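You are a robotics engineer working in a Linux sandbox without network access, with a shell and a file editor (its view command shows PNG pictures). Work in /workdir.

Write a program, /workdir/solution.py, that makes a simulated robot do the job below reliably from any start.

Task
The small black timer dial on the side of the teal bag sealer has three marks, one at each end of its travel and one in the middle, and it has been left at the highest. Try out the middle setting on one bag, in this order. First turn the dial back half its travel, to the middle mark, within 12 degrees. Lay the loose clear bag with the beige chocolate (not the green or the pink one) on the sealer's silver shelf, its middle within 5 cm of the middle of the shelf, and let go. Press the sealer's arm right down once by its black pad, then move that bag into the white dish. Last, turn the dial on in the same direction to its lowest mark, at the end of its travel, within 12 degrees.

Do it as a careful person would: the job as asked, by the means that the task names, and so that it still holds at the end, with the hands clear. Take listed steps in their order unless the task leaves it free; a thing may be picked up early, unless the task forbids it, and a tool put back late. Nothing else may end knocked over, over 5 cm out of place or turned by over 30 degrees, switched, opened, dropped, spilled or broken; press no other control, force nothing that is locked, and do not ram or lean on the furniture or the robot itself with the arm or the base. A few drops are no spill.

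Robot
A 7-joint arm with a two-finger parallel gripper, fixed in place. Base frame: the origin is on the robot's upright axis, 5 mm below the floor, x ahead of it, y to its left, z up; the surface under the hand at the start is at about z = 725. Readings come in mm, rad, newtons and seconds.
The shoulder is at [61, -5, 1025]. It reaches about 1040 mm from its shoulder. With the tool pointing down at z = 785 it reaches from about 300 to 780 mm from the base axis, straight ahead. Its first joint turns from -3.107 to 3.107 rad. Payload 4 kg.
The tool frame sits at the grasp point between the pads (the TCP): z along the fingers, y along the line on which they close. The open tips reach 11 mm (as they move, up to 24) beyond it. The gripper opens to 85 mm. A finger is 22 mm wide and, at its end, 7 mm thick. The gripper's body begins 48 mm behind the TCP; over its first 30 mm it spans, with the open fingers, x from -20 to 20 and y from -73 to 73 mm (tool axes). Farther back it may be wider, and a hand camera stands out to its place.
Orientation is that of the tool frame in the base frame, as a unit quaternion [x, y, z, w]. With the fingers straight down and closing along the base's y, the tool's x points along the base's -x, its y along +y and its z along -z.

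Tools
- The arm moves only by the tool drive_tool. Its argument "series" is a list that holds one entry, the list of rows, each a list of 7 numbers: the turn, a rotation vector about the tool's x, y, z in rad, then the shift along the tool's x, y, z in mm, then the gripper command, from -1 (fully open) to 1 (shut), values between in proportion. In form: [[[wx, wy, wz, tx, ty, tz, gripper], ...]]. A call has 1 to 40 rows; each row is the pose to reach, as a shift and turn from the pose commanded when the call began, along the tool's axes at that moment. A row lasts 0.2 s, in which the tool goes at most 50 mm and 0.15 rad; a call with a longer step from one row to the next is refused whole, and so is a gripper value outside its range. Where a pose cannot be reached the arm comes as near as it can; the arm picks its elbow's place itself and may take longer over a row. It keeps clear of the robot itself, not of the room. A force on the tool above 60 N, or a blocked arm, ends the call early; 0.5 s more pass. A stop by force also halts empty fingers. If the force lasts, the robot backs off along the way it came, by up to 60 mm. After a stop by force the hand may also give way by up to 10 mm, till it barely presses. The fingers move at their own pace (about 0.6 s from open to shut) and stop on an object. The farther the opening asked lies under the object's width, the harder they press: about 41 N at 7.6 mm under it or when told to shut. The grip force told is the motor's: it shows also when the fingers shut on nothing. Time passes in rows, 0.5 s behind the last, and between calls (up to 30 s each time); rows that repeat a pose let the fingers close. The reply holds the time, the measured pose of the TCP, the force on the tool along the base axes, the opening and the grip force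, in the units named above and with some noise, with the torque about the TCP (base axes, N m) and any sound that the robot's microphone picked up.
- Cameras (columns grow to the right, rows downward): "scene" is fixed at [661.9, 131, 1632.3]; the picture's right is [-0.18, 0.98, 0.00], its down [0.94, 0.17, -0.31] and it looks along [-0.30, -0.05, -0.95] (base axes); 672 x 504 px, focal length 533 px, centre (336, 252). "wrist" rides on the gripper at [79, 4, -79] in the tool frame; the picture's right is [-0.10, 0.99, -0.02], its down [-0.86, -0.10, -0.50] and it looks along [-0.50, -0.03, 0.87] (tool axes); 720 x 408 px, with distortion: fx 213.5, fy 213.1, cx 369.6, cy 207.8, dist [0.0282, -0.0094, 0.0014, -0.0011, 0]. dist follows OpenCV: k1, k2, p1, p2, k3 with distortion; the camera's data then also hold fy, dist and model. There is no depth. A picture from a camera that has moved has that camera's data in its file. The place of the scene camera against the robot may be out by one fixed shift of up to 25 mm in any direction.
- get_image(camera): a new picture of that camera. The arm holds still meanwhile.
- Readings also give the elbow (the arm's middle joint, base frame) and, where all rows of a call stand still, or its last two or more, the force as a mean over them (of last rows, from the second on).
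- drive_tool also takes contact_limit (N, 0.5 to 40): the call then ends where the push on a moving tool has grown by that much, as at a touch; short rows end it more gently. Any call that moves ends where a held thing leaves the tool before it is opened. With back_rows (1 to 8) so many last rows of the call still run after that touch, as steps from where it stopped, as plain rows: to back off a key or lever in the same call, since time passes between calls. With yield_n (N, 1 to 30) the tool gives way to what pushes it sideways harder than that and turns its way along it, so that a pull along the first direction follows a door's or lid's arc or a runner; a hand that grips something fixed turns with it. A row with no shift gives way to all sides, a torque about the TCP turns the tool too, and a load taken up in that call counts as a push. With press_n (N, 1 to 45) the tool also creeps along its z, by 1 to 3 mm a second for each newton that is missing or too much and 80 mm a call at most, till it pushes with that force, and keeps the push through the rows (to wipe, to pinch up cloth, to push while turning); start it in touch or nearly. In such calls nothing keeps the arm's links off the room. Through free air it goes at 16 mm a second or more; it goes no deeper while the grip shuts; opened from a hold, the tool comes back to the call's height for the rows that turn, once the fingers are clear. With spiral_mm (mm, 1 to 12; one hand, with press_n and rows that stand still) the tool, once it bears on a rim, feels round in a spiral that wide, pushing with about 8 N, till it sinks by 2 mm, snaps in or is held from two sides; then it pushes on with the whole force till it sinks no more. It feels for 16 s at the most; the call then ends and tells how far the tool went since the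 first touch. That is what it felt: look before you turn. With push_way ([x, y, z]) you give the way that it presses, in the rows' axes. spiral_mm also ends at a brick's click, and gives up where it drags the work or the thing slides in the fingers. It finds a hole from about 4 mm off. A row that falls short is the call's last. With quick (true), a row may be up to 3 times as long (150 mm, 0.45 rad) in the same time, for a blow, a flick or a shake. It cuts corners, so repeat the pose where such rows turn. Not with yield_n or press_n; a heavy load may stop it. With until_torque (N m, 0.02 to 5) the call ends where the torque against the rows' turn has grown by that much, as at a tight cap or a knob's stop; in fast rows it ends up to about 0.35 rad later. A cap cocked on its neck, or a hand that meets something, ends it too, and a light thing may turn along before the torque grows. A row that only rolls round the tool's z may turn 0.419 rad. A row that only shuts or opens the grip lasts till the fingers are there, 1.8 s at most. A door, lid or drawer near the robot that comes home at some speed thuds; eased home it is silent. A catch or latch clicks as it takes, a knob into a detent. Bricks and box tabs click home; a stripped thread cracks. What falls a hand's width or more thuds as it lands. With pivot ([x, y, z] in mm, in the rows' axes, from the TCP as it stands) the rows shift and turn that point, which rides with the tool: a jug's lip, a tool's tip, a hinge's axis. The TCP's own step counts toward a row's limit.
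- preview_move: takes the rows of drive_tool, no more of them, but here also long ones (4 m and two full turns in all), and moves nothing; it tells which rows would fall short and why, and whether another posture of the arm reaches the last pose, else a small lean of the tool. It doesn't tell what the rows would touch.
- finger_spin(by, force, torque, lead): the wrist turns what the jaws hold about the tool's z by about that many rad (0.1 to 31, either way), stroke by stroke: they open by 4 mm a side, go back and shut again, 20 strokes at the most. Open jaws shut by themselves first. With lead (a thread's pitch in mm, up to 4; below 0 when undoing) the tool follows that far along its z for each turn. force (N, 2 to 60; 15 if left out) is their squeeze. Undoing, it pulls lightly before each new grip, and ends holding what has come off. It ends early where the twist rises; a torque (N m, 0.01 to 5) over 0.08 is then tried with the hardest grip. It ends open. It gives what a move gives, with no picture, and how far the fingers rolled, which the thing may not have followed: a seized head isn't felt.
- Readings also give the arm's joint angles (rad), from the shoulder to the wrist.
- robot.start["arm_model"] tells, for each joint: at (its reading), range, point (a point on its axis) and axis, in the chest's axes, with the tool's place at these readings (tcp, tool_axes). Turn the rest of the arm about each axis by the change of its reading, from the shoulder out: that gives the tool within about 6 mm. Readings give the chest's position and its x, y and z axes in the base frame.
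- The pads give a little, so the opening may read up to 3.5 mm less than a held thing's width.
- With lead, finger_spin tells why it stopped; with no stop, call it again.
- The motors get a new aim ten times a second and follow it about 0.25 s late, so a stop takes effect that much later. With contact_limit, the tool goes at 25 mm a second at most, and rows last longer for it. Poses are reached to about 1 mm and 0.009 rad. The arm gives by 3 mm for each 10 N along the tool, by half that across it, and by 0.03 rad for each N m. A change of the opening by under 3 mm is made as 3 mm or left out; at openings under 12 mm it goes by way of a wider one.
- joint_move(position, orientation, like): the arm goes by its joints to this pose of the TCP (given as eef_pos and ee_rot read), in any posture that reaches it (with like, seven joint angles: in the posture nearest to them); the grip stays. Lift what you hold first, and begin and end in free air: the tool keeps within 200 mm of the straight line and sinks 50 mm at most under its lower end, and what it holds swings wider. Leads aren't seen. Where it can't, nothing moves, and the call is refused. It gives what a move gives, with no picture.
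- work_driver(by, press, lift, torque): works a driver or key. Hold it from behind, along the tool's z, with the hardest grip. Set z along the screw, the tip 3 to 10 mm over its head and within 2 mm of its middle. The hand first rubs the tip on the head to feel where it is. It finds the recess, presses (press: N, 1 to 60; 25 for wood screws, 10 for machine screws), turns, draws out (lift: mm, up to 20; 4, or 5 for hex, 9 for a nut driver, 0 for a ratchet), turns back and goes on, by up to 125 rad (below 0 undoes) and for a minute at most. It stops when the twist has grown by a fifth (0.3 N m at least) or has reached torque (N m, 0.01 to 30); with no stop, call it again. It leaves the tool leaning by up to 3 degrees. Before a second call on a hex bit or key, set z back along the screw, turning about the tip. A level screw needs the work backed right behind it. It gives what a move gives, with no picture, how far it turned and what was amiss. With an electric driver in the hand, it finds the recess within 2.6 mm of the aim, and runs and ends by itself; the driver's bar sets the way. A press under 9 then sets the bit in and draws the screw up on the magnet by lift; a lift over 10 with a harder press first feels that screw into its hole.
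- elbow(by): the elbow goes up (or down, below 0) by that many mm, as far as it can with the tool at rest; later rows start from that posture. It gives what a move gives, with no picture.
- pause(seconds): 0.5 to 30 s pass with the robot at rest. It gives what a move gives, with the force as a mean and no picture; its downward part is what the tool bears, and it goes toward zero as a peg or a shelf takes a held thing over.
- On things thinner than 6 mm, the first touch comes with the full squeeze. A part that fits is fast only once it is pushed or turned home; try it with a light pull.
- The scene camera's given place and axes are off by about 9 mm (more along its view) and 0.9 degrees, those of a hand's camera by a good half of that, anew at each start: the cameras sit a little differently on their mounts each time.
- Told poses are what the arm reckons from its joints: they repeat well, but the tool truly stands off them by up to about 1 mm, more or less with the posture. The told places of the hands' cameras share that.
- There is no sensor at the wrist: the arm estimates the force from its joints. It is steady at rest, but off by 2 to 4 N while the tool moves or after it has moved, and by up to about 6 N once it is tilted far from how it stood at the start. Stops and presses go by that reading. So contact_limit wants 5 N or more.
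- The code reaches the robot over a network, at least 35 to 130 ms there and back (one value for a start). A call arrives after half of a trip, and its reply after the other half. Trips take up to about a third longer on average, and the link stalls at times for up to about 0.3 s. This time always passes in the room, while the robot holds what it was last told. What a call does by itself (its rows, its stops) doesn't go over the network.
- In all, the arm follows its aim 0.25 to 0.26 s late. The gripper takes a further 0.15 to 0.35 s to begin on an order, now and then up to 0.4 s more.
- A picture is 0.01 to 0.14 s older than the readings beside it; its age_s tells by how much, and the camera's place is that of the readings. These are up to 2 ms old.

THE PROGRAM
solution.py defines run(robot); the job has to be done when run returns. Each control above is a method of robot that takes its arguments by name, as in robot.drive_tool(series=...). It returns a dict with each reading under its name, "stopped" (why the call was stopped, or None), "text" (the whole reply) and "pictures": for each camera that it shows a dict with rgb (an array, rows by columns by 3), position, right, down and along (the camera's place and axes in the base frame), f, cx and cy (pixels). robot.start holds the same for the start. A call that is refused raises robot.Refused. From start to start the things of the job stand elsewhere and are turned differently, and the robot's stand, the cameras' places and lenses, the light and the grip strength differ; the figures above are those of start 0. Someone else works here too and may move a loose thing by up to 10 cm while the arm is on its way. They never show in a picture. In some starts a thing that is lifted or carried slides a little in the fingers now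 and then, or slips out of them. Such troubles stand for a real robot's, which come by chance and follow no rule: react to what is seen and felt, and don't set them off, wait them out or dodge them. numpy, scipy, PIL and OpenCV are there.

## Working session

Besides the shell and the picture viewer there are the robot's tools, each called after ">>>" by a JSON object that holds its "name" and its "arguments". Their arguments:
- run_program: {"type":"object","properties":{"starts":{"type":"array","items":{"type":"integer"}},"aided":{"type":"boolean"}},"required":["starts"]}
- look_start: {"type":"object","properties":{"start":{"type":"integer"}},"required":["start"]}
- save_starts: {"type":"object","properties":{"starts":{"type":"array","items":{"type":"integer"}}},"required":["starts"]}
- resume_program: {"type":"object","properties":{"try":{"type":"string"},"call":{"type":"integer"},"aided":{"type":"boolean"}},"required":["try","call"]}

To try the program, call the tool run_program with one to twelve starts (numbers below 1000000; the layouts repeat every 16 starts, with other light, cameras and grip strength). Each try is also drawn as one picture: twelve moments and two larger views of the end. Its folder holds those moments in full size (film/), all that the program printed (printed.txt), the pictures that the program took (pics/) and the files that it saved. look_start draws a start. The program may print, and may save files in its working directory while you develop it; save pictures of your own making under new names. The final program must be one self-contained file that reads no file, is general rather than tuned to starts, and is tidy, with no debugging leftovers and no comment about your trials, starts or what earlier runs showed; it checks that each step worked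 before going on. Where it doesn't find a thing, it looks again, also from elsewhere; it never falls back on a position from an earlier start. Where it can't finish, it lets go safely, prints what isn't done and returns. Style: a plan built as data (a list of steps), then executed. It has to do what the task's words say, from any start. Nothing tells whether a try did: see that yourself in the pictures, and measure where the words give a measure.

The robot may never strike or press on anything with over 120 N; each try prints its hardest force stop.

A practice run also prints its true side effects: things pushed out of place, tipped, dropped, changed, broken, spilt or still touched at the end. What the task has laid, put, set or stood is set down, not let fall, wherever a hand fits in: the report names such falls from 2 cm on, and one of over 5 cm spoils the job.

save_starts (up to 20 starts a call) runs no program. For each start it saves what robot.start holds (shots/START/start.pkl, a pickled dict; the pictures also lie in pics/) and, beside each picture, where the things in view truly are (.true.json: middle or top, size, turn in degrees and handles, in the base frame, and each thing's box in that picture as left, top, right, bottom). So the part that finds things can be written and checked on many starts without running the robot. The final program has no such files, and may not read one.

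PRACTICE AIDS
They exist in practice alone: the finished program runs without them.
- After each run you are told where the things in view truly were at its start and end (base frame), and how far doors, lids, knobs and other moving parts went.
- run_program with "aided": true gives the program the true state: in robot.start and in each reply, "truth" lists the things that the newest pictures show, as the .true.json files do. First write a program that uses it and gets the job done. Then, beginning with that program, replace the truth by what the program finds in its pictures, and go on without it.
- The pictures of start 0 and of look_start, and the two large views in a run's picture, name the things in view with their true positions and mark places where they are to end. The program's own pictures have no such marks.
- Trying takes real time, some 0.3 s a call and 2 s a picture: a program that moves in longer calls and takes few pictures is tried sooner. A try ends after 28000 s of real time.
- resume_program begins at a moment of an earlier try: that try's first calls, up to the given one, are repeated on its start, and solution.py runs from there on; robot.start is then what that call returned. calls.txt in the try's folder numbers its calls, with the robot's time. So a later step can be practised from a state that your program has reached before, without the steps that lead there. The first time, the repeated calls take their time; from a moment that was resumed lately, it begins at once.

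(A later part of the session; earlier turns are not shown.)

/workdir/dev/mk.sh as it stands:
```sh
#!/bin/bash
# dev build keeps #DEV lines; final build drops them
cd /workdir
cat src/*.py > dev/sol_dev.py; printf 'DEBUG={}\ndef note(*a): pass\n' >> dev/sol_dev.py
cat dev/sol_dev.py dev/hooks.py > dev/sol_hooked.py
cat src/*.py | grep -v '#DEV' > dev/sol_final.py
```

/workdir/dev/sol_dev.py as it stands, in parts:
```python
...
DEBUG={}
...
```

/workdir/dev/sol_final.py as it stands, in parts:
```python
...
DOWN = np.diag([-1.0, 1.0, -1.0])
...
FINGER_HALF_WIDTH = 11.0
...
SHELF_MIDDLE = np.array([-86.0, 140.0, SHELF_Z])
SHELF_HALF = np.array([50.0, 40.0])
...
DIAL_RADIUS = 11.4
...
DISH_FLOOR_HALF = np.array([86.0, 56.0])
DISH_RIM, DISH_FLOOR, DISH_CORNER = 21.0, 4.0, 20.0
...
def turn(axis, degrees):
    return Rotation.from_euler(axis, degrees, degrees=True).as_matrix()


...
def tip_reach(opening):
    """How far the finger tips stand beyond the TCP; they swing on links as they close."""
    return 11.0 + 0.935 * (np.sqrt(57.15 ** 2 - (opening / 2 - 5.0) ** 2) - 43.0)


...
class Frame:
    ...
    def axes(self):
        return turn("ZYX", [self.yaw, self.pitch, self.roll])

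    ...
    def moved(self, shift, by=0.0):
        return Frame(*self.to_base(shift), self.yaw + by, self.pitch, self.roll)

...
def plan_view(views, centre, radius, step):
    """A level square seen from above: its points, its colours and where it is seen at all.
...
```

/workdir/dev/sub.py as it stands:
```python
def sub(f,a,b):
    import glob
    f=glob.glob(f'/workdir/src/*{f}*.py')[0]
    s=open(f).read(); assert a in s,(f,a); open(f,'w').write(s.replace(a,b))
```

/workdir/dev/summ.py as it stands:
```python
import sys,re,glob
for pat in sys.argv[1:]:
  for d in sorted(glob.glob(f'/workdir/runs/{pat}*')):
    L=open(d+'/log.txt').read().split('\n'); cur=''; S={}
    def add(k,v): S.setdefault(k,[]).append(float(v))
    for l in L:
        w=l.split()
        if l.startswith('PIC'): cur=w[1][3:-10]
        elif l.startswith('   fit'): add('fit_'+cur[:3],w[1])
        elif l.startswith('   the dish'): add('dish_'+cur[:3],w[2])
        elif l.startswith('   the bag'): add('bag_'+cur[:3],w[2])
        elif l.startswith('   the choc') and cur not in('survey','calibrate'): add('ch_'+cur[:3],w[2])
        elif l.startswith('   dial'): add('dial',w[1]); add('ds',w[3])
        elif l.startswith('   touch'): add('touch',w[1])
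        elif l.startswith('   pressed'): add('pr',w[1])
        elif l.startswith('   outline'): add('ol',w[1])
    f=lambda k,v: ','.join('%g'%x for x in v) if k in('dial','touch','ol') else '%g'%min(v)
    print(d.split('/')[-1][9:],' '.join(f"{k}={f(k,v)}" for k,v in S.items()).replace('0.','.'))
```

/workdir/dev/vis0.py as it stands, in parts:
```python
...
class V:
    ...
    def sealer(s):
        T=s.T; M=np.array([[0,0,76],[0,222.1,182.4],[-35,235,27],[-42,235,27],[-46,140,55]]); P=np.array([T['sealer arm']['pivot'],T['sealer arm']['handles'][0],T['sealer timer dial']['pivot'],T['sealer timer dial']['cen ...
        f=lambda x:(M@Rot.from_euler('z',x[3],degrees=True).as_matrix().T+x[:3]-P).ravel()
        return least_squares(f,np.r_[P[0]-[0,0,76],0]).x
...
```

```bash
cd /workdir && python3 dev/summ.py 018; for d in runs/018_*; do grep "^PIC.*press_arm" $d/log.txt | cut -c28-; done
```

```text
100 dish_sur=.84 fit_sur=.82 fit_cal=.84 dish_cal=.93 bag_cal=.93 ol=.19,.03 fit_tur=.76 dial=50,23,3,2,-21,-48 ds=75 bag_pic=.87 touch=-.6,-.4,1.9,-0,.2,.2 bag_str=.85 fit_lay=.65 ch_lay=.5 ch_set=.86 fit_pre=.79 ch_pre=.84 pr=1.7 ch_pic=.86 ch_str=.86 dish_put=.53 ch_put=.52
101 dish_sur=.95 fit_sur=.84 fit_cal=.85 dish_cal=.95 bag_cal=.89 ol=.14,.03 fit_tur=.63 dial=51,22,1,0,-21,-49 ds=94 bag_pic=.94 touch=.3,-.4,.3,-.8,-.3,.4 bag_str=.9 fit_lay=.71 ch_lay=.53 ch_set=.84 fit_pre=.85 ch_pre=.84 pr=1.7 ch_pic=.86 ch_str=.86 dish_put=.52 ch_put=.55
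102 dish_sur=.88 fit_sur=.84 fit_cal=.88 dish_cal=.94 bag_cal=.96 ol=.2,.02 fit_tur=.84 dial=50,25,1,1,-24,-49 ds=73 bag_pic=.81 touch=.2,-.3,.5,.2,-.1,.3 bag_str=.83 fit_lay=.71 ch_lay=.5 ch_set=.85 fit_pre=.84 ch_pre=.86 pr=1.4 ch_pic=.88 ch_str=.86 dish_put=.49 ch_put=.5
103 dish_sur=.82 fit_sur=.79 fit_cal=.83 dish_cal=.94 bag_cal=.79 ol=.14,.03 fit_tur=.67 dial=52,25,0,-1,-23,-50 ds=67 bag_pic=.67 touch=.4,-.5,-0,0,-.5,1.1 bag_str=.88 fit_lay=.74 ch_lay=.52 ch_set=.8 fit_pre=.82 ch_pre=.86 pr=.9 ch_pic=.87 ch_str=.86 dish_put=.58 ch_put=.55
104 dish_sur=.95 fit_sur=.83 fit_cal=.85 dish_cal=.95 bag_cal=.94 ol=.2,.02 fit_tur=.69 dial=49,28,13,2,1,-24,-46 ds=79 bag_pic=.96 touch=-.6,.5,1.2,-.2,.5,2.5 bag_str=.82 fit_lay=.65 ch_lay=.5 ch_set=.82 fit_pre=.86 ch_pre=.83 pr=2.1 ch_pic=.84 ch_str=.84 dish_put=.57 ch_put=.53
105 dish_sur=.84 fit_sur=.83 fit_cal=.87 dish_cal=.94 bag_cal=.96 ol=.2,.02 fit_tur=.84 dial=48,26,0,1,-22,-50 ds=65 bag_pic=.89 touch=.1,-.2,1.9,-1,-.1,.4 bag_str=.81 fit_lay=.67 ch_lay=.49 ch_set=.85 fit_pre=.86 ch_pre=.85 pr=1.8 ch_pic=.87 ch_str=.86 dish_put=.47 ch_put=.49
106 dish_sur=.94 fit_sur=.85 fit_cal=.86 dish_cal=.95 bag_cal=.92 ol=.16,.02 fit_tur=.47 dial=50,25,1,2,-23,-48 ds=84 bag_pic=.77 touch=-.4,.6,1.1,.4,.2,2.7 bag_str=.82 fit_lay=.7 ch_lay=.48 ch_set=.85 fit_pre=.85 ch_pre=.83 pr=2 ch_pic=.86 ch_str=.84 dish_put=.51 ch_put=.52
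107 dish_sur=.87 fit_sur=.84 fit_cal=.85 dish_cal=.95 bag_cal=.92 ol=.15,.03 fit_tur=.62 dial=51,27,-4,-2,-26,-44 ds=68 bag_pic=.72 touch=.1,-.3,.1,1.4,-.3,.5 bag_str=.79 fit_lay=.71 ch_lay=.49 ch_set=.84 fit_pre=.87 ch_pre=.83 pr=1.4 ch_pic=.87 ch_str=.87 dish_put=.54 ch_put=.53
108 dish_sur=.93 fit_sur=.82 fit_cal=.85 dish_cal=.94 bag_cal=.93 ol=.13,.02 fit_tur=.74 dial=50,27,-1,-1,-26,-47 ds=83 bag_pic=.7 touch=-.9,.2,.6,.3,-0,.5 bag_str=.83 fit_lay=.68 ch_lay=.51 ch_set=.86 fit_pre=.83 ch_pre=.85 pr=1.5 ch_pic=.86 ch_str=.84 dish_put=.52 ch_put=.5
109 dish_sur=.93 fit_sur=.91 fit_cal=.91 dish_cal=.94 bag_cal=.96 ol=.22,.05 fit_tur=.56 dial=48,26,1,0,-21,-49 ds=71 bag_pic=.91 touch=1.4,-0,.3,.3,-.2,1.8 bag_str=.9 fit_lay=.7 ch_lay=.54 ch_set=.83 fit_pre=.88 ch_pre=.84 pr=1.7 ch_pic=.86 ch_str=.84 dish_put=.52 ch_put=.54
110 dish_sur=.89 fit_sur=.85 fit_cal=.88 dish_cal=.95 bag_cal=.95 ol=.18,.04 fit_tur=.67 dial=49,26,1,0,-23,-48 ds=53 bag_pic=.9 touch=-.1,-.5,1.8,-.8,-.3,-.2 bag_str=.88 fit_lay=.69 ch_lay=.51 ch_set=.84 fit_pre=.88 ch_pre=.79 pr=1.5 ch_pic=.84 ch_str=.81 dish_put=.48 ch_put=.55
111 dish_sur=.91 fit_sur=.87 fit_cal=.89 dish_cal=.94 bag_cal=.96 ol=.22,.01 fit_tur=.78 dial=50,25,0,0,-23,-47 ds=64 bag_pic=.98 touch=-.3,-.3,.3,.1,-.3,.2 bag_str=.93 fit_lay=.67 ch_lay=.54 ch_set=.87 fit_pre=.86 ch_pre=.86 pr=1 ch_pic=.87 ch_str=.87 dish_put=.53 ch_put=.56
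bag [658.0, 82.0, 771.0] -7.0 0 timer dial 2.3 arm -20.0
bag [657.0, 183.0, 787.0] 4.0 0 timer dial 2.3 arm -20.0
bag [623.0, 71.0, 773.0] -5.0 0 timer dial -0.1 arm -20.0
bag [658.0, 162.0, 771.0] 2.0 0 timer dial -0.4 arm -20.0
bag [628.0, 231.0, 780.0] 6.0 0 timer dial -0.6 arm -20.0
bag [640.0, 262.0, 770.0] 6.0 0 timer dial 1.2 arm -20.0
bag [620.0, 240.0, 788.0] 7.0 0 timer dial 0.3 arm -20.0
bag [664.0, 180.0, 776.0] 6.0 0 timer dial -2.6 arm -20.0
bag [687.0, 124.0, 782.0] 1.0 0 timer dial -1.5 arm -20.0
bag [661.0, 141.0, 776.0] -5.0 0 timer dial 0.2 arm -20.0
bag [607.0, 152.0, 789.0] 3.0 0 timer dial 0.0 arm -20.0
bag [663.0, 67.0, 778.0] -4.0 0 timer dial 0.4 arm -20.0
```

```bash
cd /workdir && awk 'length>100{print FILENAME": "FNR": "length": "$0}' src/*.py | grep -v '#DEV'; python3 - <<'E'
import ast,re,collections
s=open('dev/sol_final.py').read(); t=ast.parse(s)
cnt=collections.Counter(re.findall(r'[A-Za-z_]\w*',s))
names=set()
for n in ast.walk(t):
    if isinstance(n,(ast.FunctionDef,ast.ClassDef)): names.add(n.name)
    elif isinstance(n,ast.Name) and isinstance(n.ctx,ast.Store): names.add(n.id)
    elif isinstance(n,ast.alias): names.add(n.asname or n.name)
    elif isinstance(n,ast.arg): names.add(n.arg)
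print('once:',[n for n in names if cnt[n]<2])
for f in ast.walk(t):
    if isinstance(f,ast.FunctionDef):
        st={n.id for n in ast.walk(f) if isinstance(n,ast.Name) and isinstance(n.ctx,ast.Store)}|{a.arg for a in f.args.args}
        ld={n.id for n in ast.walk(f) if isinstance(n,ast.Name) and isinstance(n.ctx,ast.Load)}
        if st-ld-{'_','self'}: print(f.name,st-ld-{'_','self'})
print(re.findall(r'.*(?:note\(|DEBUG|truth|open\(|pickle).*',s))
E
grep -n '#DEV' src/*.py | cut -c1-140; tail -c 80 src/50_arm.py | cat -A | tail -3
```

```text
src/40_dish.py: 39: 103:         plane, rgb, seen = plan_view(views, centre + [0, 0, self.height], radius + border * step, step)
src/40_dish.py: 44: 101:                                for layer, weights in zip(layers, self.weigh(cells @ turn("z", yaw))))
src/60_job.py: 38: 101:         """Find the sealer, the dish and the bag, looking from other places till all of them show."""
src/60_job.py: 79: 101:         for support, half in (self.sealer.moved(SHELF_MIDDLE), SHELF_HALF), (floor, DISH_FLOOR_HALF):
src/60_job.py: 143: 102:         tcp = [-3, 0, -3.5] + FINGER_HALF_WIDTH * axes[:, 0] - tip_reach(2 * DIAL_RADIUS) * axes[:, 2]
src/60_job.py: 176: 101:         """Take the bag by the chocolate's sides, from above it. A hard grip would tip it on edge."""
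once: ['run']
[]
src/30_sealer.py:165:    DEBUG.update(fit=fitting/max(visible,1),n=visible,traces=traces)  #DEV
src/30_sealer.py:166:    note('fit %.2f n %d'%(fitting/max(visible,1),visible),sealer)  #DEV
src/30_sealer.py:189:    DEBUG.update(dial=best.max(),off=(np.array(np.unravel_index(np.argmax(scores[np.argmax(best)]),scores.shape[1:]))-1
src/30_sealer.py:190:    note('dial %.0f score %.0f'%(angles[np.argmax(best)],best.max()))  #DEV
src/40_dish.py:139:        note('outline %.2f'%np.sum(shade * (band(out, 0, 4) - band(out, -4, 0))))  #DEV
src/40_dish.py:179:    note('lean %.2f'%-best.fun,best.x); DEBUG.update(lean=-best.fun)  #DEV
src/50_arm.py:79:            note('touch %.1f'%((pose.tcp - self.pose.tcp) @ pose.axes[:, 2]))  #DEV
src/50_arm.py:111:            note('refused',joints)  #DEV
src/60_job.py:329:                note('pressed %.1f'%(self.arm.pose.tcp[2] - self.pad_pose(0).tcp[2]))  #DEV
e_at(upright), upright)$
        self.move_joints(pose, self.posture_for(pose))$
$
```

```bash
cd /workdir/dev && python3 - <<'E'
from sub import sub
sub('dish','''        plane, rgb, seen = plan_view(views, centre + [0, 0, self.height], radius + border * step, step)
''','''        top = centre + [0, 0, self.height]
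        plane, rgb, seen = plan_view(views, top, radius + border * step, step)
''')
sub('dish','''        scores = np.array([sum(cv2.matchTemplate(layer, np.float32(weights), cv2.TM_CCORR)
                               for layer, weights in zip(layers, self.weigh(cells @ turn("z", yaw))))
                           for yaw in yaws])
''','''        scores = np.array([
            sum(cv2.matchTemplate(layer, np.float32(weights), cv2.TM_CCORR)
                for layer, weights in zip(layers, self.weigh(cells @ turn("z", yaw))))
            for yaw in yaws])
''')
sub('job','looking from other places till all of them show.','looking from other places till all show.')
sub('job','''        floor = self.dish.moved([0, 0, DISH_FLOOR])
        for support, half in (self.sealer.moved(SHELF_MIDDLE), SHELF_HALF), (floor, DISH_FLOOR_HALF):
''','''        shelf, floor = self.sealer.moved(SHELF_MIDDLE), self.dish.moved([0, 0, DISH_FLOOR])
        for support, half in (shelf, SHELF_HALF), (floor, DISH_FLOOR_HALF):
''')
sub('job','''        axes = turn("y", -28) @ DOWN
        tcp = [-3, 0, -3.5] + FINGER_HALF_WIDTH * axes[:, 0] - tip_reach(2 * DIAL_RADIUS) * axes[:, 2]
''','''        axes = turn("y", -28) @ DOWN
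        tcp = [-3, 0, -3.5] + axes @ [FINGER_HALF_WIDTH, 0, -tip_reach(2 * DIAL_RADIUS)]
''')
sub('job',"sides, from above it. A hard grip","sides, from above. A hard grip")
E
cd /workdir; echo >> src/50_arm.py; bash dev/mk.sh; cp dev/sol_final.py solution.py; awk 'length>100' solution.py; grep -n -B3 "^# -----" solution.py | cat -A | cut -c1-60 | head -40; python3 -c "import solution; print(len(solution.PLAN))"; rm -rf __pycache__
```

```text
56-        super().__init__(f"{thing} does not show where it
57-$
58-$
59:# -------------------------------------------------------
--$
155-                and abs(wrap(self.yaw - other.yaw)) < de
156-$
157-$
158:# ------------------------------------------------------
--$
268-    return weight * np.sum((view.project(points) - found
269-$
270-$
271:# ------------------------------------------------------
--$
459-    return angles[np.argmax(best)]$
460-$
461-$
462:# ------------------------------------------------------
--$
659-    return np.median(rgb / rgb.mean(axis=1, keepdims=Tru
660-$
661-$
662:# ------------------------------------------------------
--$
782-        self.move_joints(pose, self.posture_for(pose))$
783-$
784-$
785:# ------------------------------------------------------
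7
```

>>> {"name": "run_program", "arguments": {"starts": [2000,2001,2002,2003,2004,2005,2006,2007], "aided": false}}

```text
start 2000: the program ran to its end; ended at 178 s after 127 calls; force stops 0; side effects: none; picture: runs/019_start2000/film.png
truly, at the start (base frame, mm): sealer timer dial middle [674.0, 149.0, 752.0], turned to 50.0 degrees (shut -50.0, open 50.0); filled almond bag middle [431.0, 302.0, 729.0], turned -65.0 degrees; sealer shelf top [659.0, 55.0, 780.0], turned -97.0 degrees; sealer arm middle [704.0, 49.0, 854.0], turned to -20.0 degrees (shut -20.0, open 0.0); white dish top [378.0, 140.0, 729.0], turned 179.0 degrees; white serving dish middle [378.0, 140.0, 736.0], turned 179.0 degrees; filled matcha bag middle [414.0, 389.0, 729.0], turned -48.0 degrees; print key middle [611.0, 331.0, 767.0], slid to -0.0 (shut 0.0, open 3.0); clear key middle [641.0, 314.0, 767.0], slid to -0.0 (shut 0.0, open 3.0)
truly, at the end (base frame, mm): sealer timer dial middle [674.0, 149.0, 752.0], turned to -50.0 degrees (shut -50.0, open 50.0); filled almond bag middle [375.0, 139.0, 733.0], turned 179.0 degrees; sealer shelf top [659.0, 55.0, 780.0], turned -97.0 degrees; sealer arm middle [704.0, 49.0, 854.0], turned to -20.0 degrees (shut -20.0, open 0.0); white dish top [378.0, 140.0, 729.0], turned 179.0 degrees; print key middle [611.0, 331.0, 767.0], slid to -0.0 (shut 0.0, open 3.0); clear key middle [641.0, 314.0, 767.0], slid to -0.0 (shut 0.0, open 3.0); pouch key middle [645.0, 349.0, 767.0], slid to -0.0 (shut 0.0, open 3.0); filled matcha bag middle [414.0, 389.0, 729.0], turned -48.0 degrees; tin key middle [649.0, 384.0, 767.0], slid to -0.0 (shut 0.0, open 3.0); cake key middle [673.0, 310.0, 767.0], slid to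 -0.0 (shut 0.0, open 3.0); stick key middle [677.0, 345.0, 767.0], slid to -0.0 (shut 0.0, open 3.0); bar key middle [681.0, 380.0, 767.0], slid to -0.0 (shut 0.0, open 3.0); white serving dish middle [378.0, 140.0, 736.0], turned 179.0 degrees; till middle [703.0, 382.0, 769.0], turned -97.0 degrees; till paper cover middle [777.0, 429.0, 798.0], turned to -0.0 degrees (shut 0.0, open 105.0)
truly, parts that move: sealer timer dial turns from -50 (shut) to 50 (open) degrees: 50 at the start, -50 to 50 on the way, -50 at the end; sealer arm turns from -20 (shut) to 0 (open) degrees: -20 at the start, -20 to -0.5 on the way, -20 at the end; print key slides from 0 (shut) to 3 (open) mm: -0 at the start, -0 to -0 on the way, -0 at the end; clear key slides from 0 (shut) to 3 (open) mm: -0 at the start, -0 to -0 on the way, -0 at the end; cash box key turns from 90 (shut) to 0 (open) degrees: 0 at the start, 0 to 0 on the way, 0 at the end; cash box lid turns from 0 (shut) to 110 (open) degrees: -0 at the start, -0 to -0 on the way, -0 at the end; pouch key slides from 0 (shut) to 3 (open) mm: -0 at the start, -0 to -0 on the way, -0 at the end; cake key slides from 0 (shut) to 3 (open) mm: -0 at the start, -0 to -0 on the way, -0 at the end
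All steps are done.

start 2001: the program ran to its end; ended at 195 s after 125 calls; force stops 0; side effects: none; picture: runs/019_start2001/film.png
truly, at the start (base frame, mm): sealer timer dial middle [712.0, 162.0, 743.0], turned to 50.0 degrees (shut -50.0, open 50.0); filled almond bag middle [335.0, 249.0, 720.0], turned 177.0 degrees; sealer shelf top [703.0, 68.0, 771.0], turned -93.0 degrees; sealer arm middle [748.0, 65.0, 844.0], turned to -20.0 degrees (shut -20.0, open 0.0); white dish top [485.0, 114.0, 720.0], turned -161.0 degrees; cash box lid middle [447.0, -159.0, 802.0], turned to -0.0 degrees (shut 0.0, open 110.0); cash box key middle [387.0, -138.0, 802.0], turned to 0.0 degrees (shut 90.0, open 0.0); cash box middle [449.0, -160.0, 751.0], turned -112.0 degrees; pen middle [660.0, -144.0, 721.0], turned -81.0 degrees
truly, at the end (base frame, mm): sealer timer dial middle [712.0, 162.0, 743.0], turned to -49.2 degrees (shut -50.0, open 50.0); filled almond bag middle [486.0, 114.0, 724.0], turned -161.0 degrees; sealer shelf top [703.0, 68.0, 771.0], turned -93.0 degrees; sealer arm middle [749.0, 65.0, 844.0], turned to -20.0 degrees (shut -20.0, open 0.0); white dish top [485.0, 114.0, 720.0], turned -161.0 degrees; print key middle [638.0, 340.0, 758.0], slid to -0.0 (shut 0.0, open 3.0); filled matcha bag middle [439.0, 401.0, 720.0], turned -75.0 degrees; clear key middle [669.0, 325.0, 758.0], slid to -0.0 (shut 0.0, open 3.0); pouch key middle [671.0, 360.0, 758.0], slid to -0.0 (shut 0.0, open 3.0); tin key middle [673.0, 395.0, 758.0], slid to -0.0 (shut 0.0, open 3.0); cake key middle [701.0, 323.0, 758.0], slid to -0.0 (shut 0.0, open 3.0); stick key middle [703.0, 358.0, 758.0], slid to -0.0 (shut 0.0, open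 3.0); white serving dish middle [485.0, 114.0, 727.0], turned -161.0 degrees; bar key middle [705.0, 393.0, 758.0], slid to -0.0 (shut 0.0, open 3.0); till middle [727.0, 397.0, 760.0], turned -93.0 degrees; kitchen scale tare button middle [595.0, 567.0, 735.0], slid to -0.0 (shut 0.0, open 2.0)
truly, parts that move: sealer timer dial turns from -50 (shut) to 50 (open) degrees: 50 at the start, -49.2 to 50 on the way, -49.2 at the end; sealer arm turns from -20 (shut) to 0 (open) degrees: -20 at the start, -20 to -0.5 on the way, -20 at the end; cash box lid turns from 0 (shut) to 110 (open) degrees: -0 at the start, -0 to -0 on the way, -0 at the end; cash box key turns from 90 (shut) to 0 (open) degrees: 0 at the start, 0 to 0 on the way, 0 at the end; print key slides from 0 (shut) to 3 (open) mm: -0 at the start, -0 to -0 on the way, -0 at the end; clear key slides from 0 (shut) to 3 (open) mm: -0 at the start, -0 to -0 on the way, -0 at the end; pouch key slides from 0 (shut) to 3 (open) mm: -0 at the start, -0 to -0 on the way, -0 at the end; tin key slides from 0 (shut) to 3 (open) mm: -0 at the start, -0 to -0 on the way, -0 at the end
All steps are done.

start 2002: the program ran to its end; ended at 197 s after 127 calls; force stops 0; side effects: none; picture: runs/019_start2002/film.png
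truly, at the start (base frame, mm): sealer timer dial middle [670.0, 322.0, 738.0], turned to 50.0 degrees (shut -50.0, open 50.0); filled almond bag middle [485.0, 381.0, 716.0], turned 59.0 degrees; sealer shelf top [671.0, 227.0, 766.0], turned -86.0 degrees; sealer arm middle [717.0, 230.0, 840.0], turned to -20.0 degrees (shut -20.0, open 0.0); white dish top [436.0, 221.0, 715.0], turned -82.0 degrees; white serving dish middle [436.0, 221.0, 722.0], turned -82.0 degrees; cash box key middle [375.0, -43.0, 797.0], turned to 0.0 degrees (shut 90.0, open 0.0)
truly, at the end (base frame, mm): sealer timer dial middle [670.0, 322.0, 738.0], turned to -47.8 degrees (shut -50.0, open 50.0); filled almond bag middle [438.0, 220.0, 720.0], turned -82.0 degrees; sealer shelf top [671.0, 227.0, 766.0], turned -86.0 degrees; sealer arm middle [717.0, 230.0, 840.0], turned to -20.0 degrees (shut -20.0, open 0.0); white dish top [436.0, 221.0, 715.0], turned -82.0 degrees; white serving dish middle [436.0, 221.0, 722.0], turned -82.0 degrees; print key middle [575.0, 490.0, 754.0], slid to -0.0 (shut 0.0, open 3.0); clear key middle [608.0, 479.0, 754.0], slid to -0.0 (shut 0.0, open 3.0); cake key middle [640.0, 481.0, 754.0], slid to -0.0 (shut 0.0, open 3.0); pouch key middle [605.0, 514.0, 754.0], slid to -0.0 (shut 0.0, open 3.0); bag sealer middle [673.0, 217.0, 757.0], turned -86.0 degrees; stick key middle [637.0, 516.0, 754.0], slid to -0.0 (shut 0.0, open 3.0); tin key middle [603.0, 549.0, 754.0], slid to -0.0 (shut 0.0, open 3.0); filled matcha bag middle [379.0, 512.0, 716.0], turned -104.0 degrees; bar key middle [635.0, 551.0, 754.0], slid to -0.0 (shut 0.0, open 3.0); cash box lid middle [438.0, -42.0, 798.0], turned to -0.0 degrees (shut 0.0, open 110.0)
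truly, parts that move: sealer timer dial turns from -50 (shut) to 50 (open) degrees: 50 at the start, -47.8 to 50 on the way, -47.8 at the end; sealer arm turns from -20 (shut) to 0 (open) degrees: -20 at the start, -20 to -0.5 on the way, -20 at the end; cash box key turns from 90 (shut) to 0 (open) degrees: 0 at the start, 0 to 0 on the way, 0 at the end; cash box lid turns from 0 (shut) to 110 (open) degrees: -0 at the start, -0 to -0 on the way, -0 at the end; print key slides from 0 (shut) to 3 (open) mm: -0 at the start, -0 to -0 on the way, -0 at the end; clear key slides from 0 (shut) to 3 (open) mm: -0 at the start, -0 to -0 on the way, -0 at the end; pouch key slides from 0 (shut) to 3 (open) mm: -0 at the start, -0 to -0 on the way, -0 at the end; cake key slides from 0 (shut) to 3 (open) mm: -0 at the start, -0 to -0 on the way, -0 at the end
All steps are done.

start 2003: the program ran to its end; ended at 220 s after 134 calls; force stops 0; side effects: none; picture: runs/019_start2003/film.png
truly, at the start (base frame, mm): sealer timer dial middle [621.0, 270.0, 754.0], turned to 50.0 degrees (shut -50.0, open 50.0); filled almond bag middle [313.0, 348.0, 731.0], turned 1.0 degrees; sealer shelf top [626.0, 175.0, 782.0], turned -85.0 degrees; sealer arm middle [671.0, 179.0, 856.0], turned to -20.0 degrees (shut -20.0, open 0.0); white dish top [319.0, 196.0, 731.0], turned -88.0 degrees; cash box lid middle [424.0, -60.0, 813.0], turned to -0.0 degrees (shut 0.0, open 110.0); cash box key middle [360.0, -59.0, 813.0], turned to 0.0 degrees (shut 90.0, open 0.0); cash box middle [426.0, -60.0, 762.0], turned -93.0 degrees; pen middle [646.0, -65.0, 732.0], turned -63.0 degrees
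truly, at the end (base frame, mm): sealer timer dial middle [621.0, 270.0, 754.0], turned to -47.8 degrees (shut -50.0, open 50.0); filled almond bag middle [319.0, 197.0, 735.0], turned -88.0 degrees; sealer shelf top [626.0, 175.0, 782.0], turned -85.0 degrees; sealer arm middle [672.0, 178.0, 856.0], turned to -20.0 degrees (shut -20.0, open 0.0); white dish top [319.0, 196.0, 731.0], turned -88.0 degrees; print key middle [521.0, 434.0, 770.0], slid to -0.0 (shut 0.0, open 3.0); clear key middle [554.0, 424.0, 770.0], slid to -0.0 (shut 0.0, open 3.0); cake key middle [586.0, 427.0, 770.0], slid to -0.0 (shut 0.0, open 3.0); pouch key middle [551.0, 459.0, 770.0], slid to -0.0 (shut 0.0, open 3.0); stick key middle [583.0, 462.0, 770.0], slid to -0.0 (shut 0.0, open 3.0); tin key middle [548.0, 494.0, 770.0], slid to -0.0 (shut 0.0, open 3.0); bar key middle [580.0, 497.0, 770.0], slid to -0.0 (shut 0.0, open 3.0); white serving dish middle [319.0, 196.0, 738.0], turned -88.0 degrees; bag sealer middle [628.0, 165.0, 773.0], turned -85.0 degrees; till middle [601.0, 504.0, 771.0], turned -85.0 degrees; filled matcha bag middle [313.0, 461.0, 731.0], turned -85.0 degrees
truly, parts that move: sealer timer dial turns from -50 (shut) to 50 (open) degrees: 50 at the start, -47.8 to 50 on the way, -47.8 at the end; sealer arm turns from -20 (shut) to 0 (open) degrees: -20 at the start, -20 to -0.5 on the way, -20 at the end; cash box lid turns from 0 (shut) to 110 (open) degrees: -0 at the start, -0 to -0 on the way, -0 at the end; cash box key turns from 90 (shut) to 0 (open) degrees: 0 at the start, 0 to 0 on the way, 0 at the end; print key slides from 0 (shut) to 3 (open) mm: -0 at the start, -0 to -0 on the way, -0 at the end; clear key slides from 0 (shut) to 3 (open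) mm: -0 at the start, -0 to -0 on the way, -0 at the end; cake key slides from 0 (shut) to 3 (open) mm: -0 at the start, -0 to -0 on the way, -0 at the end; pouch key slides from 0 (shut) to 3 (open) mm: -0 at the start, -0 to -0 on the way, -0 at the end
All steps are done.

start 2004: the program ran to its end; ended at 204 s after 127 calls; force stops 0; side effects: none; picture: runs/019_start2004/film.png
truly, at the start (base frame, mm): sealer timer dial middle [681.0, 173.0, 740.0], turned to 50.0 degrees (shut -50.0, open 50.0); filled almond bag middle [330.0, 310.0, 717.0], turned -30.0 degrees; sealer shelf top [666.0, 79.0, 768.0], turned -97.0 degrees; sealer arm middle [712.0, 73.0, 842.0], turned to -20.0 degrees (shut -20.0, open 0.0); white dish top [463.0, 95.0, 717.0], turned -88.0 degrees; white serving dish middle [463.0, 95.0, 724.0], turned -88.0 degrees; print key middle [618.0, 354.0, 755.0], slid to -0.0 (shut 0.0, open 3.0); clear key middle [648.0, 338.0, 755.0], slid to -0.0 (shut 0.0, open 3.0); filled matcha bag middle [436.0, 427.0, 717.0], turned -72.0 degrees; cash box lid middle [398.0, -128.0, 799.0], turned to -0.0 degrees (shut 0.0, open 110.0); pouch key middle [652.0, 372.0, 755.0], slid to -0.0 (shut 0.0, open 3.0); cash box key middle [334.0, -133.0, 799.0], turned to 0.0 degrees (shut 90.0, open 0.0); cake key middle [680.0, 334.0, 755.0], slid to -0.0 (shut 0.0, open 3.0)
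truly, at the end (base frame, mm): sealer timer dial middle [681.0, 173.0, 740.0], turned to -47.4 degrees (shut -50.0, open 50.0); filled almond bag middle [464.0, 92.0, 721.0], turned -88.0 degrees; sealer shelf top [666.0, 79.0, 768.0], turned -97.0 degrees; sealer arm middle [712.0, 73.0, 842.0], turned to -20.0 degrees (shut -20.0, open 0.0); white dish top [463.0, 95.0, 717.0], turned -88.0 degrees; print key middle [618.0, 354.0, 755.0], slid to -0.0 (shut 0.0, open 3.0); clear key middle [648.0, 338.0, 755.0], slid to -0.0 (shut 0.0, open 3.0); pouch key middle [652.0, 372.0, 755.0], slid to -0.0 (shut 0.0, open 3.0); filled matcha bag middle [436.0, 427.0, 717.0], turned -72.0 degrees; cake key middle [680.0, 334.0, 755.0], slid to -0.0 (shut 0.0, open 3.0); stick key middle [684.0, 369.0, 755.0], slid to -0.0 (shut 0.0, open 3.0); white serving dish middle [463.0, 95.0, 724.0], turned -88.0 degrees; till middle [711.0, 406.0, 757.0], turned -97.0 degrees; till paper cover middle [784.0, 453.0, 786.0], turned to -0.0 degrees (shut 0.0, open 105.0); bag sealer middle [666.0, 69.0, 759.0], turned -97.0 degrees; kitchen scale tare button middle [658.0, 595.0, 732.0], slid to -0.0 (shut 0.0, open 2.0)
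truly, parts that move: sealer timer dial turns from -50 (shut) to 50 (open) degrees: 50 at the start, -47.4 to 50 on the way, -47.4 at the end; sealer arm turns from -20 (shut) to 0 (open) degrees: -20 at the start, -20 to -0.5 on the way, -20 at the end; print key slides from 0 (shut) to 3 (open) mm: -0 at the start, -0 to -0 on the way, -0 at the end; clear key slides from 0 (shut) to 3 (open) mm: -0 at the start, -0 to -0 on the way, -0 at the end; cash box lid turns from 0 (shut) to 110 (open) degrees: -0 at the start, -0 to -0 on the way, -0 at the end; pouch key slides from 0 (shut) to 3 (open) mm: -0 at the start, -0 to -0 on the way, -0 at the end; cash box key turns from 90 (shut) to 0 (open) degrees: 0 at the start, 0 to 0 on the way, 0 at the end; cake key slides from 0 (shut) to 3 (open) mm: -0 at the start, -0 to -0 on the way, -0 at the end
All steps are done.

start 2005: the program ran to its end; ended at 248 s after 142 calls; force stops 0; side effects: none; picture: runs/019_start2005/film.png
truly, at the start (base frame, mm): sealer timer dial middle [662.0, 280.0, 753.0], turned to 50.0 degrees (shut -50.0, open 50.0); filled almond bag middle [353.0, 381.0, 730.0], turned 82.0 degrees; sealer shelf top [665.0, 185.0, 781.0], turned -86.0 degrees; sealer arm middle [711.0, 187.0, 854.0], turned to -20.0 degrees (shut -20.0, open 0.0); white dish top [374.0, 187.0, 730.0], turned -173.0 degrees; white serving dish middle [374.0, 187.0, 737.0], turned -173.0 degrees; cash box key middle [409.0, -84.0, 812.0], turned to 0.0 degrees (shut 90.0, open 0.0); cash box lid middle [471.0, -71.0, 812.0], turned to -0.0 degrees (shut 0.0, open 110.0)
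truly, at the end (base frame, mm): sealer timer dial middle [663.0, 280.0, 753.0], turned to -50.0 degrees (shut -50.0, open 50.0); filled almond bag middle [372.0, 186.0, 734.0], turned -173.0 degrees; sealer shelf top [665.0, 185.0, 781.0], turned -86.0 degrees; sealer arm middle [711.0, 187.0, 854.0], turned to -20.0 degrees (shut -20.0, open 0.0); white dish top [374.0, 187.0, 730.0], turned -173.0 degrees; print key middle [567.0, 447.0, 768.0], slid to -0.0 (shut 0.0, open 3.0); clear key middle [600.0, 436.0, 768.0], slid to -0.0 (shut 0.0, open 3.0); cake key middle [632.0, 438.0, 768.0], slid to -0.0 (shut 0.0, open 3.0); pouch key middle [598.0, 471.0, 768.0], slid to -0.0 (shut 0.0, open 3.0); white serving dish middle [374.0, 187.0, 737.0], turned -173.0 degrees; stick key middle [630.0, 473.0, 768.0], slid to -0.0 (shut 0.0, open 3.0); tin key middle [595.0, 506.0, 768.0], slid to -0.0 (shut 0.0, open 3.0); bar key middle [627.0, 508.0, 768.0], slid to -0.0 (shut 0.0, open 3.0); filled matcha bag middle [364.0, 489.0, 730.0], turned -84.0 degrees; bag sealer middle [666.0, 175.0, 772.0], turned -86.0 degrees; till middle [649.0, 514.0, 770.0], turned -86.0 degrees
truly, parts that move: sealer timer dial turns from -50 (shut) to 50 (open) degrees: 50 at the start, -50 to 50 on the way, -50 at the end; sealer arm turns from -20 (shut) to 0 (open) degrees: -20 at the start, -20 to -0.5 on the way, -20 at the end; cash box key turns from 90 (shut) to 0 (open) degrees: 0 at the start, 0 to 0 on the way, 0 at the end; cash box lid turns from 0 (shut) to 110 (open) degrees: -0 at the start, -0 to -0 on the way, -0 at the end; print key slides from 0 (shut) to 3 (open) mm: -0 at the start, -0 to -0 on the way, -0 at the end; clear key slides from 0 (shut) to 3 (open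) mm: -0 at the start, -0 to -0 on the way, -0 at the end; pouch key slides from 0 (shut) to 3 (open) mm: -0 at the start, -0 to -0 on the way, -0 at the end; tin key slides from 0 (shut) to 3 (open) mm: -0 at the start, -0 to -0 on the way, -0 at the end
While trying to lay the bag on the shelf: the bag is not where it was expected
All steps are done.

start 2006: the program ran to its end; ended at 181 s after 126 calls; force stops 0; side effects: none; picture: runs/019_start2006/film.png
truly, at the start (base frame, mm): sealer timer dial middle [642.0, 162.0, 744.0], turned to 50.0 degrees (shut -50.0, open 50.0); filled almond bag middle [358.0, 299.0, 722.0], turned -114.0 degrees; sealer shelf top [630.0, 68.0, 772.0], turned -95.0 degrees; sealer arm middle [676.0, 63.0, 846.0], turned to -20.0 degrees (shut -20.0, open 0.0); white dish top [407.0, 149.0, 721.0], turned -90.0 degrees; white serving dish middle [407.0, 149.0, 728.0], turned -90.0 degrees; cash box lid middle [377.0, -135.0, 804.0], turned to -0.0 degrees (shut 0.0, open 110.0); cash box key middle [313.0, -134.0, 804.0], turned to 0.0 degrees (shut 90.0, open 0.0); bag sealer middle [630.0, 58.0, 763.0], turned -95.0 degrees; print key middle [572.0, 341.0, 760.0], slid to -0.0 (shut 0.0, open 3.0); clear key middle [603.0, 326.0, 760.0], slid to -0.0 (shut 0.0, open 3.0); cash box middle [379.0, -135.0, 752.0], turned -94.0 degrees; cake key middle [635.0, 323.0, 760.0], slid to -0.0 (shut 0.0, open 3.0); pouch key middle [606.0, 361.0, 760.0], slid to -0.0 (shut 0.0, open 3.0)
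truly, at the end (base frame, mm): sealer timer dial middle [642.0, 162.0, 744.0], turned to -46.4 degrees (shut -50.0, open 50.0); filled almond bag middle [409.0, 146.0, 726.0], turned -90.0 degrees; sealer shelf top [630.0, 68.0, 772.0], turned -95.0 degrees; sealer arm middle [676.0, 63.0, 846.0], turned to -20.0 degrees (shut -20.0, open 0.0); white dish top [407.0, 149.0, 721.0], turned -90.0 degrees; print key middle [572.0, 341.0, 760.0], slid to -0.0 (shut 0.0, open 3.0); clear key middle [603.0, 326.0, 760.0], slid to -0.0 (shut 0.0, open 3.0); pouch key middle [606.0, 361.0, 760.0], slid to -0.0 (shut 0.0, open 3.0); cake key middle [635.0, 323.0, 760.0], slid to -0.0 (shut 0.0, open 3.0); tin key middle [609.0, 395.0, 760.0], slid to -0.0 (shut 0.0, open 3.0); stick key middle [638.0, 358.0, 760.0], slid to -0.0 (shut 0.0, open 3.0); bar key middle [641.0, 393.0, 760.0], slid to -0.0 (shut 0.0, open 3.0); filled matcha bag middle [391.0, 397.0, 722.0], turned -131.0 degrees; white serving dish middle [407.0, 149.0, 728.0], turned -90.0 degrees; till middle [663.0, 396.0, 761.0], turned -95.0 degrees; till paper cover middle [735.0, 445.0, 790.0], turned to -0.0 degrees (shut 0.0, open 105.0)
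truly, parts that move: sealer timer dial turns from -50 (shut) to 50 (open) degrees: 50 at the start, -46.4 to 50 on the way, -46.4 at the end; sealer arm turns from -20 (shut) to 0 (open) degrees: -20 at the start, -20 to -0.5 on the way, -20 at the end; cash box lid turns from 0 (shut) to 110 (open) degrees: -0 at the start, -0 to -0 on the way, -0 at the end; cash box key turns from 90 (shut) to 0 (open) degrees: 0 at the start, 0 to 0 on the way, 0 at the end; print key slides from 0 (shut) to 3 (open) mm: -0 at the start, -0 to -0 on the way, -0 at the end; clear key slides from 0 (shut) to 3 (open) mm: -0 at the start, -0 to -0 on the way, -0 at the end; cake key slides from 0 (shut) to 3 (open) mm: -0 at the start, -0 to -0 on the way, -0 at the end; pouch key slides from 0 (shut) to 3 (open) mm: -0 at the start, -0 to -0 on the way, -0 at the end
All steps are done.

start 2007: the program ran to its end; ended at 213 s after 143 calls; force stops 0; side effects: none; picture: runs/019_start2007/film.png
truly, at the start (base frame, mm): sealer timer dial middle [669.0, 260.0, 748.0], turned to 50.0 degrees (shut -50.0, open 50.0); filled almond bag middle [309.0, 361.0, 725.0], turned -124.0 degrees; sealer shelf top [668.0, 165.0, 776.0], turned -88.0 degrees; sealer arm middle [714.0, 166.0, 849.0], turned to -20.0 degrees (shut -20.0, open 0.0); white dish top [439.0, 178.0, 725.0], turned -134.0 degrees; cash box lid middle [461.0, -92.0, 807.0], turned to -0.0 degrees (shut 0.0, open 110.0); cash box key middle [397.0, -88.0, 807.0], turned to 0.0 degrees (shut 90.0, open 0.0); white serving dish middle [439.0, 178.0, 732.0], turned -134.0 degrees
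truly, at the end (base frame, mm): sealer timer dial middle [669.0, 261.0, 748.0], turned to -48.3 degrees (shut -50.0, open 50.0); filled almond bag middle [440.0, 175.0, 729.0], turned -134.0 degrees; sealer shelf top [668.0, 165.0, 776.0], turned -88.0 degrees; sealer arm middle [714.0, 167.0, 849.0], turned to -20.0 degrees (shut -20.0, open 0.0); white dish top [439.0, 178.0, 725.0], turned -134.0 degrees; print key middle [579.0, 430.0, 763.0], slid to -0.0 (shut 0.0, open 3.0); clear key middle [611.0, 418.0, 763.0], slid to -0.0 (shut 0.0, open 3.0); white serving dish middle [439.0, 178.0, 732.0], turned -134.0 degrees; pouch key middle [610.0, 453.0, 763.0], slid to -0.0 (shut 0.0, open 3.0); cake key middle [643.0, 420.0, 763.0], slid to -0.0 (shut 0.0, open 3.0); stick key middle [642.0, 455.0, 763.0], slid to -0.0 (shut 0.0, open 3.0); tin key middle [609.0, 488.0, 763.0], slid to -0.0 (shut 0.0, open 3.0); filled matcha bag middle [380.0, 472.0, 725.0], turned -74.0 degrees; bar key middle [641.0, 490.0, 763.0], slid to -0.0 (shut 0.0, open 3.0); till middle [663.0, 495.0, 765.0], turned -88.0 degrees; bag sealer middle [670.0, 155.0, 767.0], turned -88.0 degrees
truly, parts that move: sealer timer dial turns from -50 (shut) to 50 (open) degrees: 50 at the start, -48.3 to 50 on the way, -48.3 at the end; sealer arm turns from -20 (shut) to 0 (open) degrees: -20 at the start, -20 to -0.5 on the way, -20 at the end; cash box lid turns from 0 (shut) to 110 (open) degrees: -0 at the start, -0 to -0 on the way, -0 at the end; cash box key turns from 90 (shut) to 0 (open) degrees: 0 at the start, 0 to 0 on the way, 0 at the end; print key slides from 0 (shut) to 3 (open) mm: -0 at the start, -0 to -0 on the way, -0 at the end; clear key slides from 0 (shut) to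 3 (open) mm: -0 at the start, -0 to -0 on the way, -0 at the end; pouch key slides from 0 (shut) to 3 (open) mm: -0 at the start, -0 to -0 on the way, -0 at the end; tin key slides from 0 (shut) to 3 (open) mm: -0 at the start, -0 to -0 on the way, -0 at the end
While trying to lay the bag on the shelf: the bag is not where it was expected
All steps are done.
```

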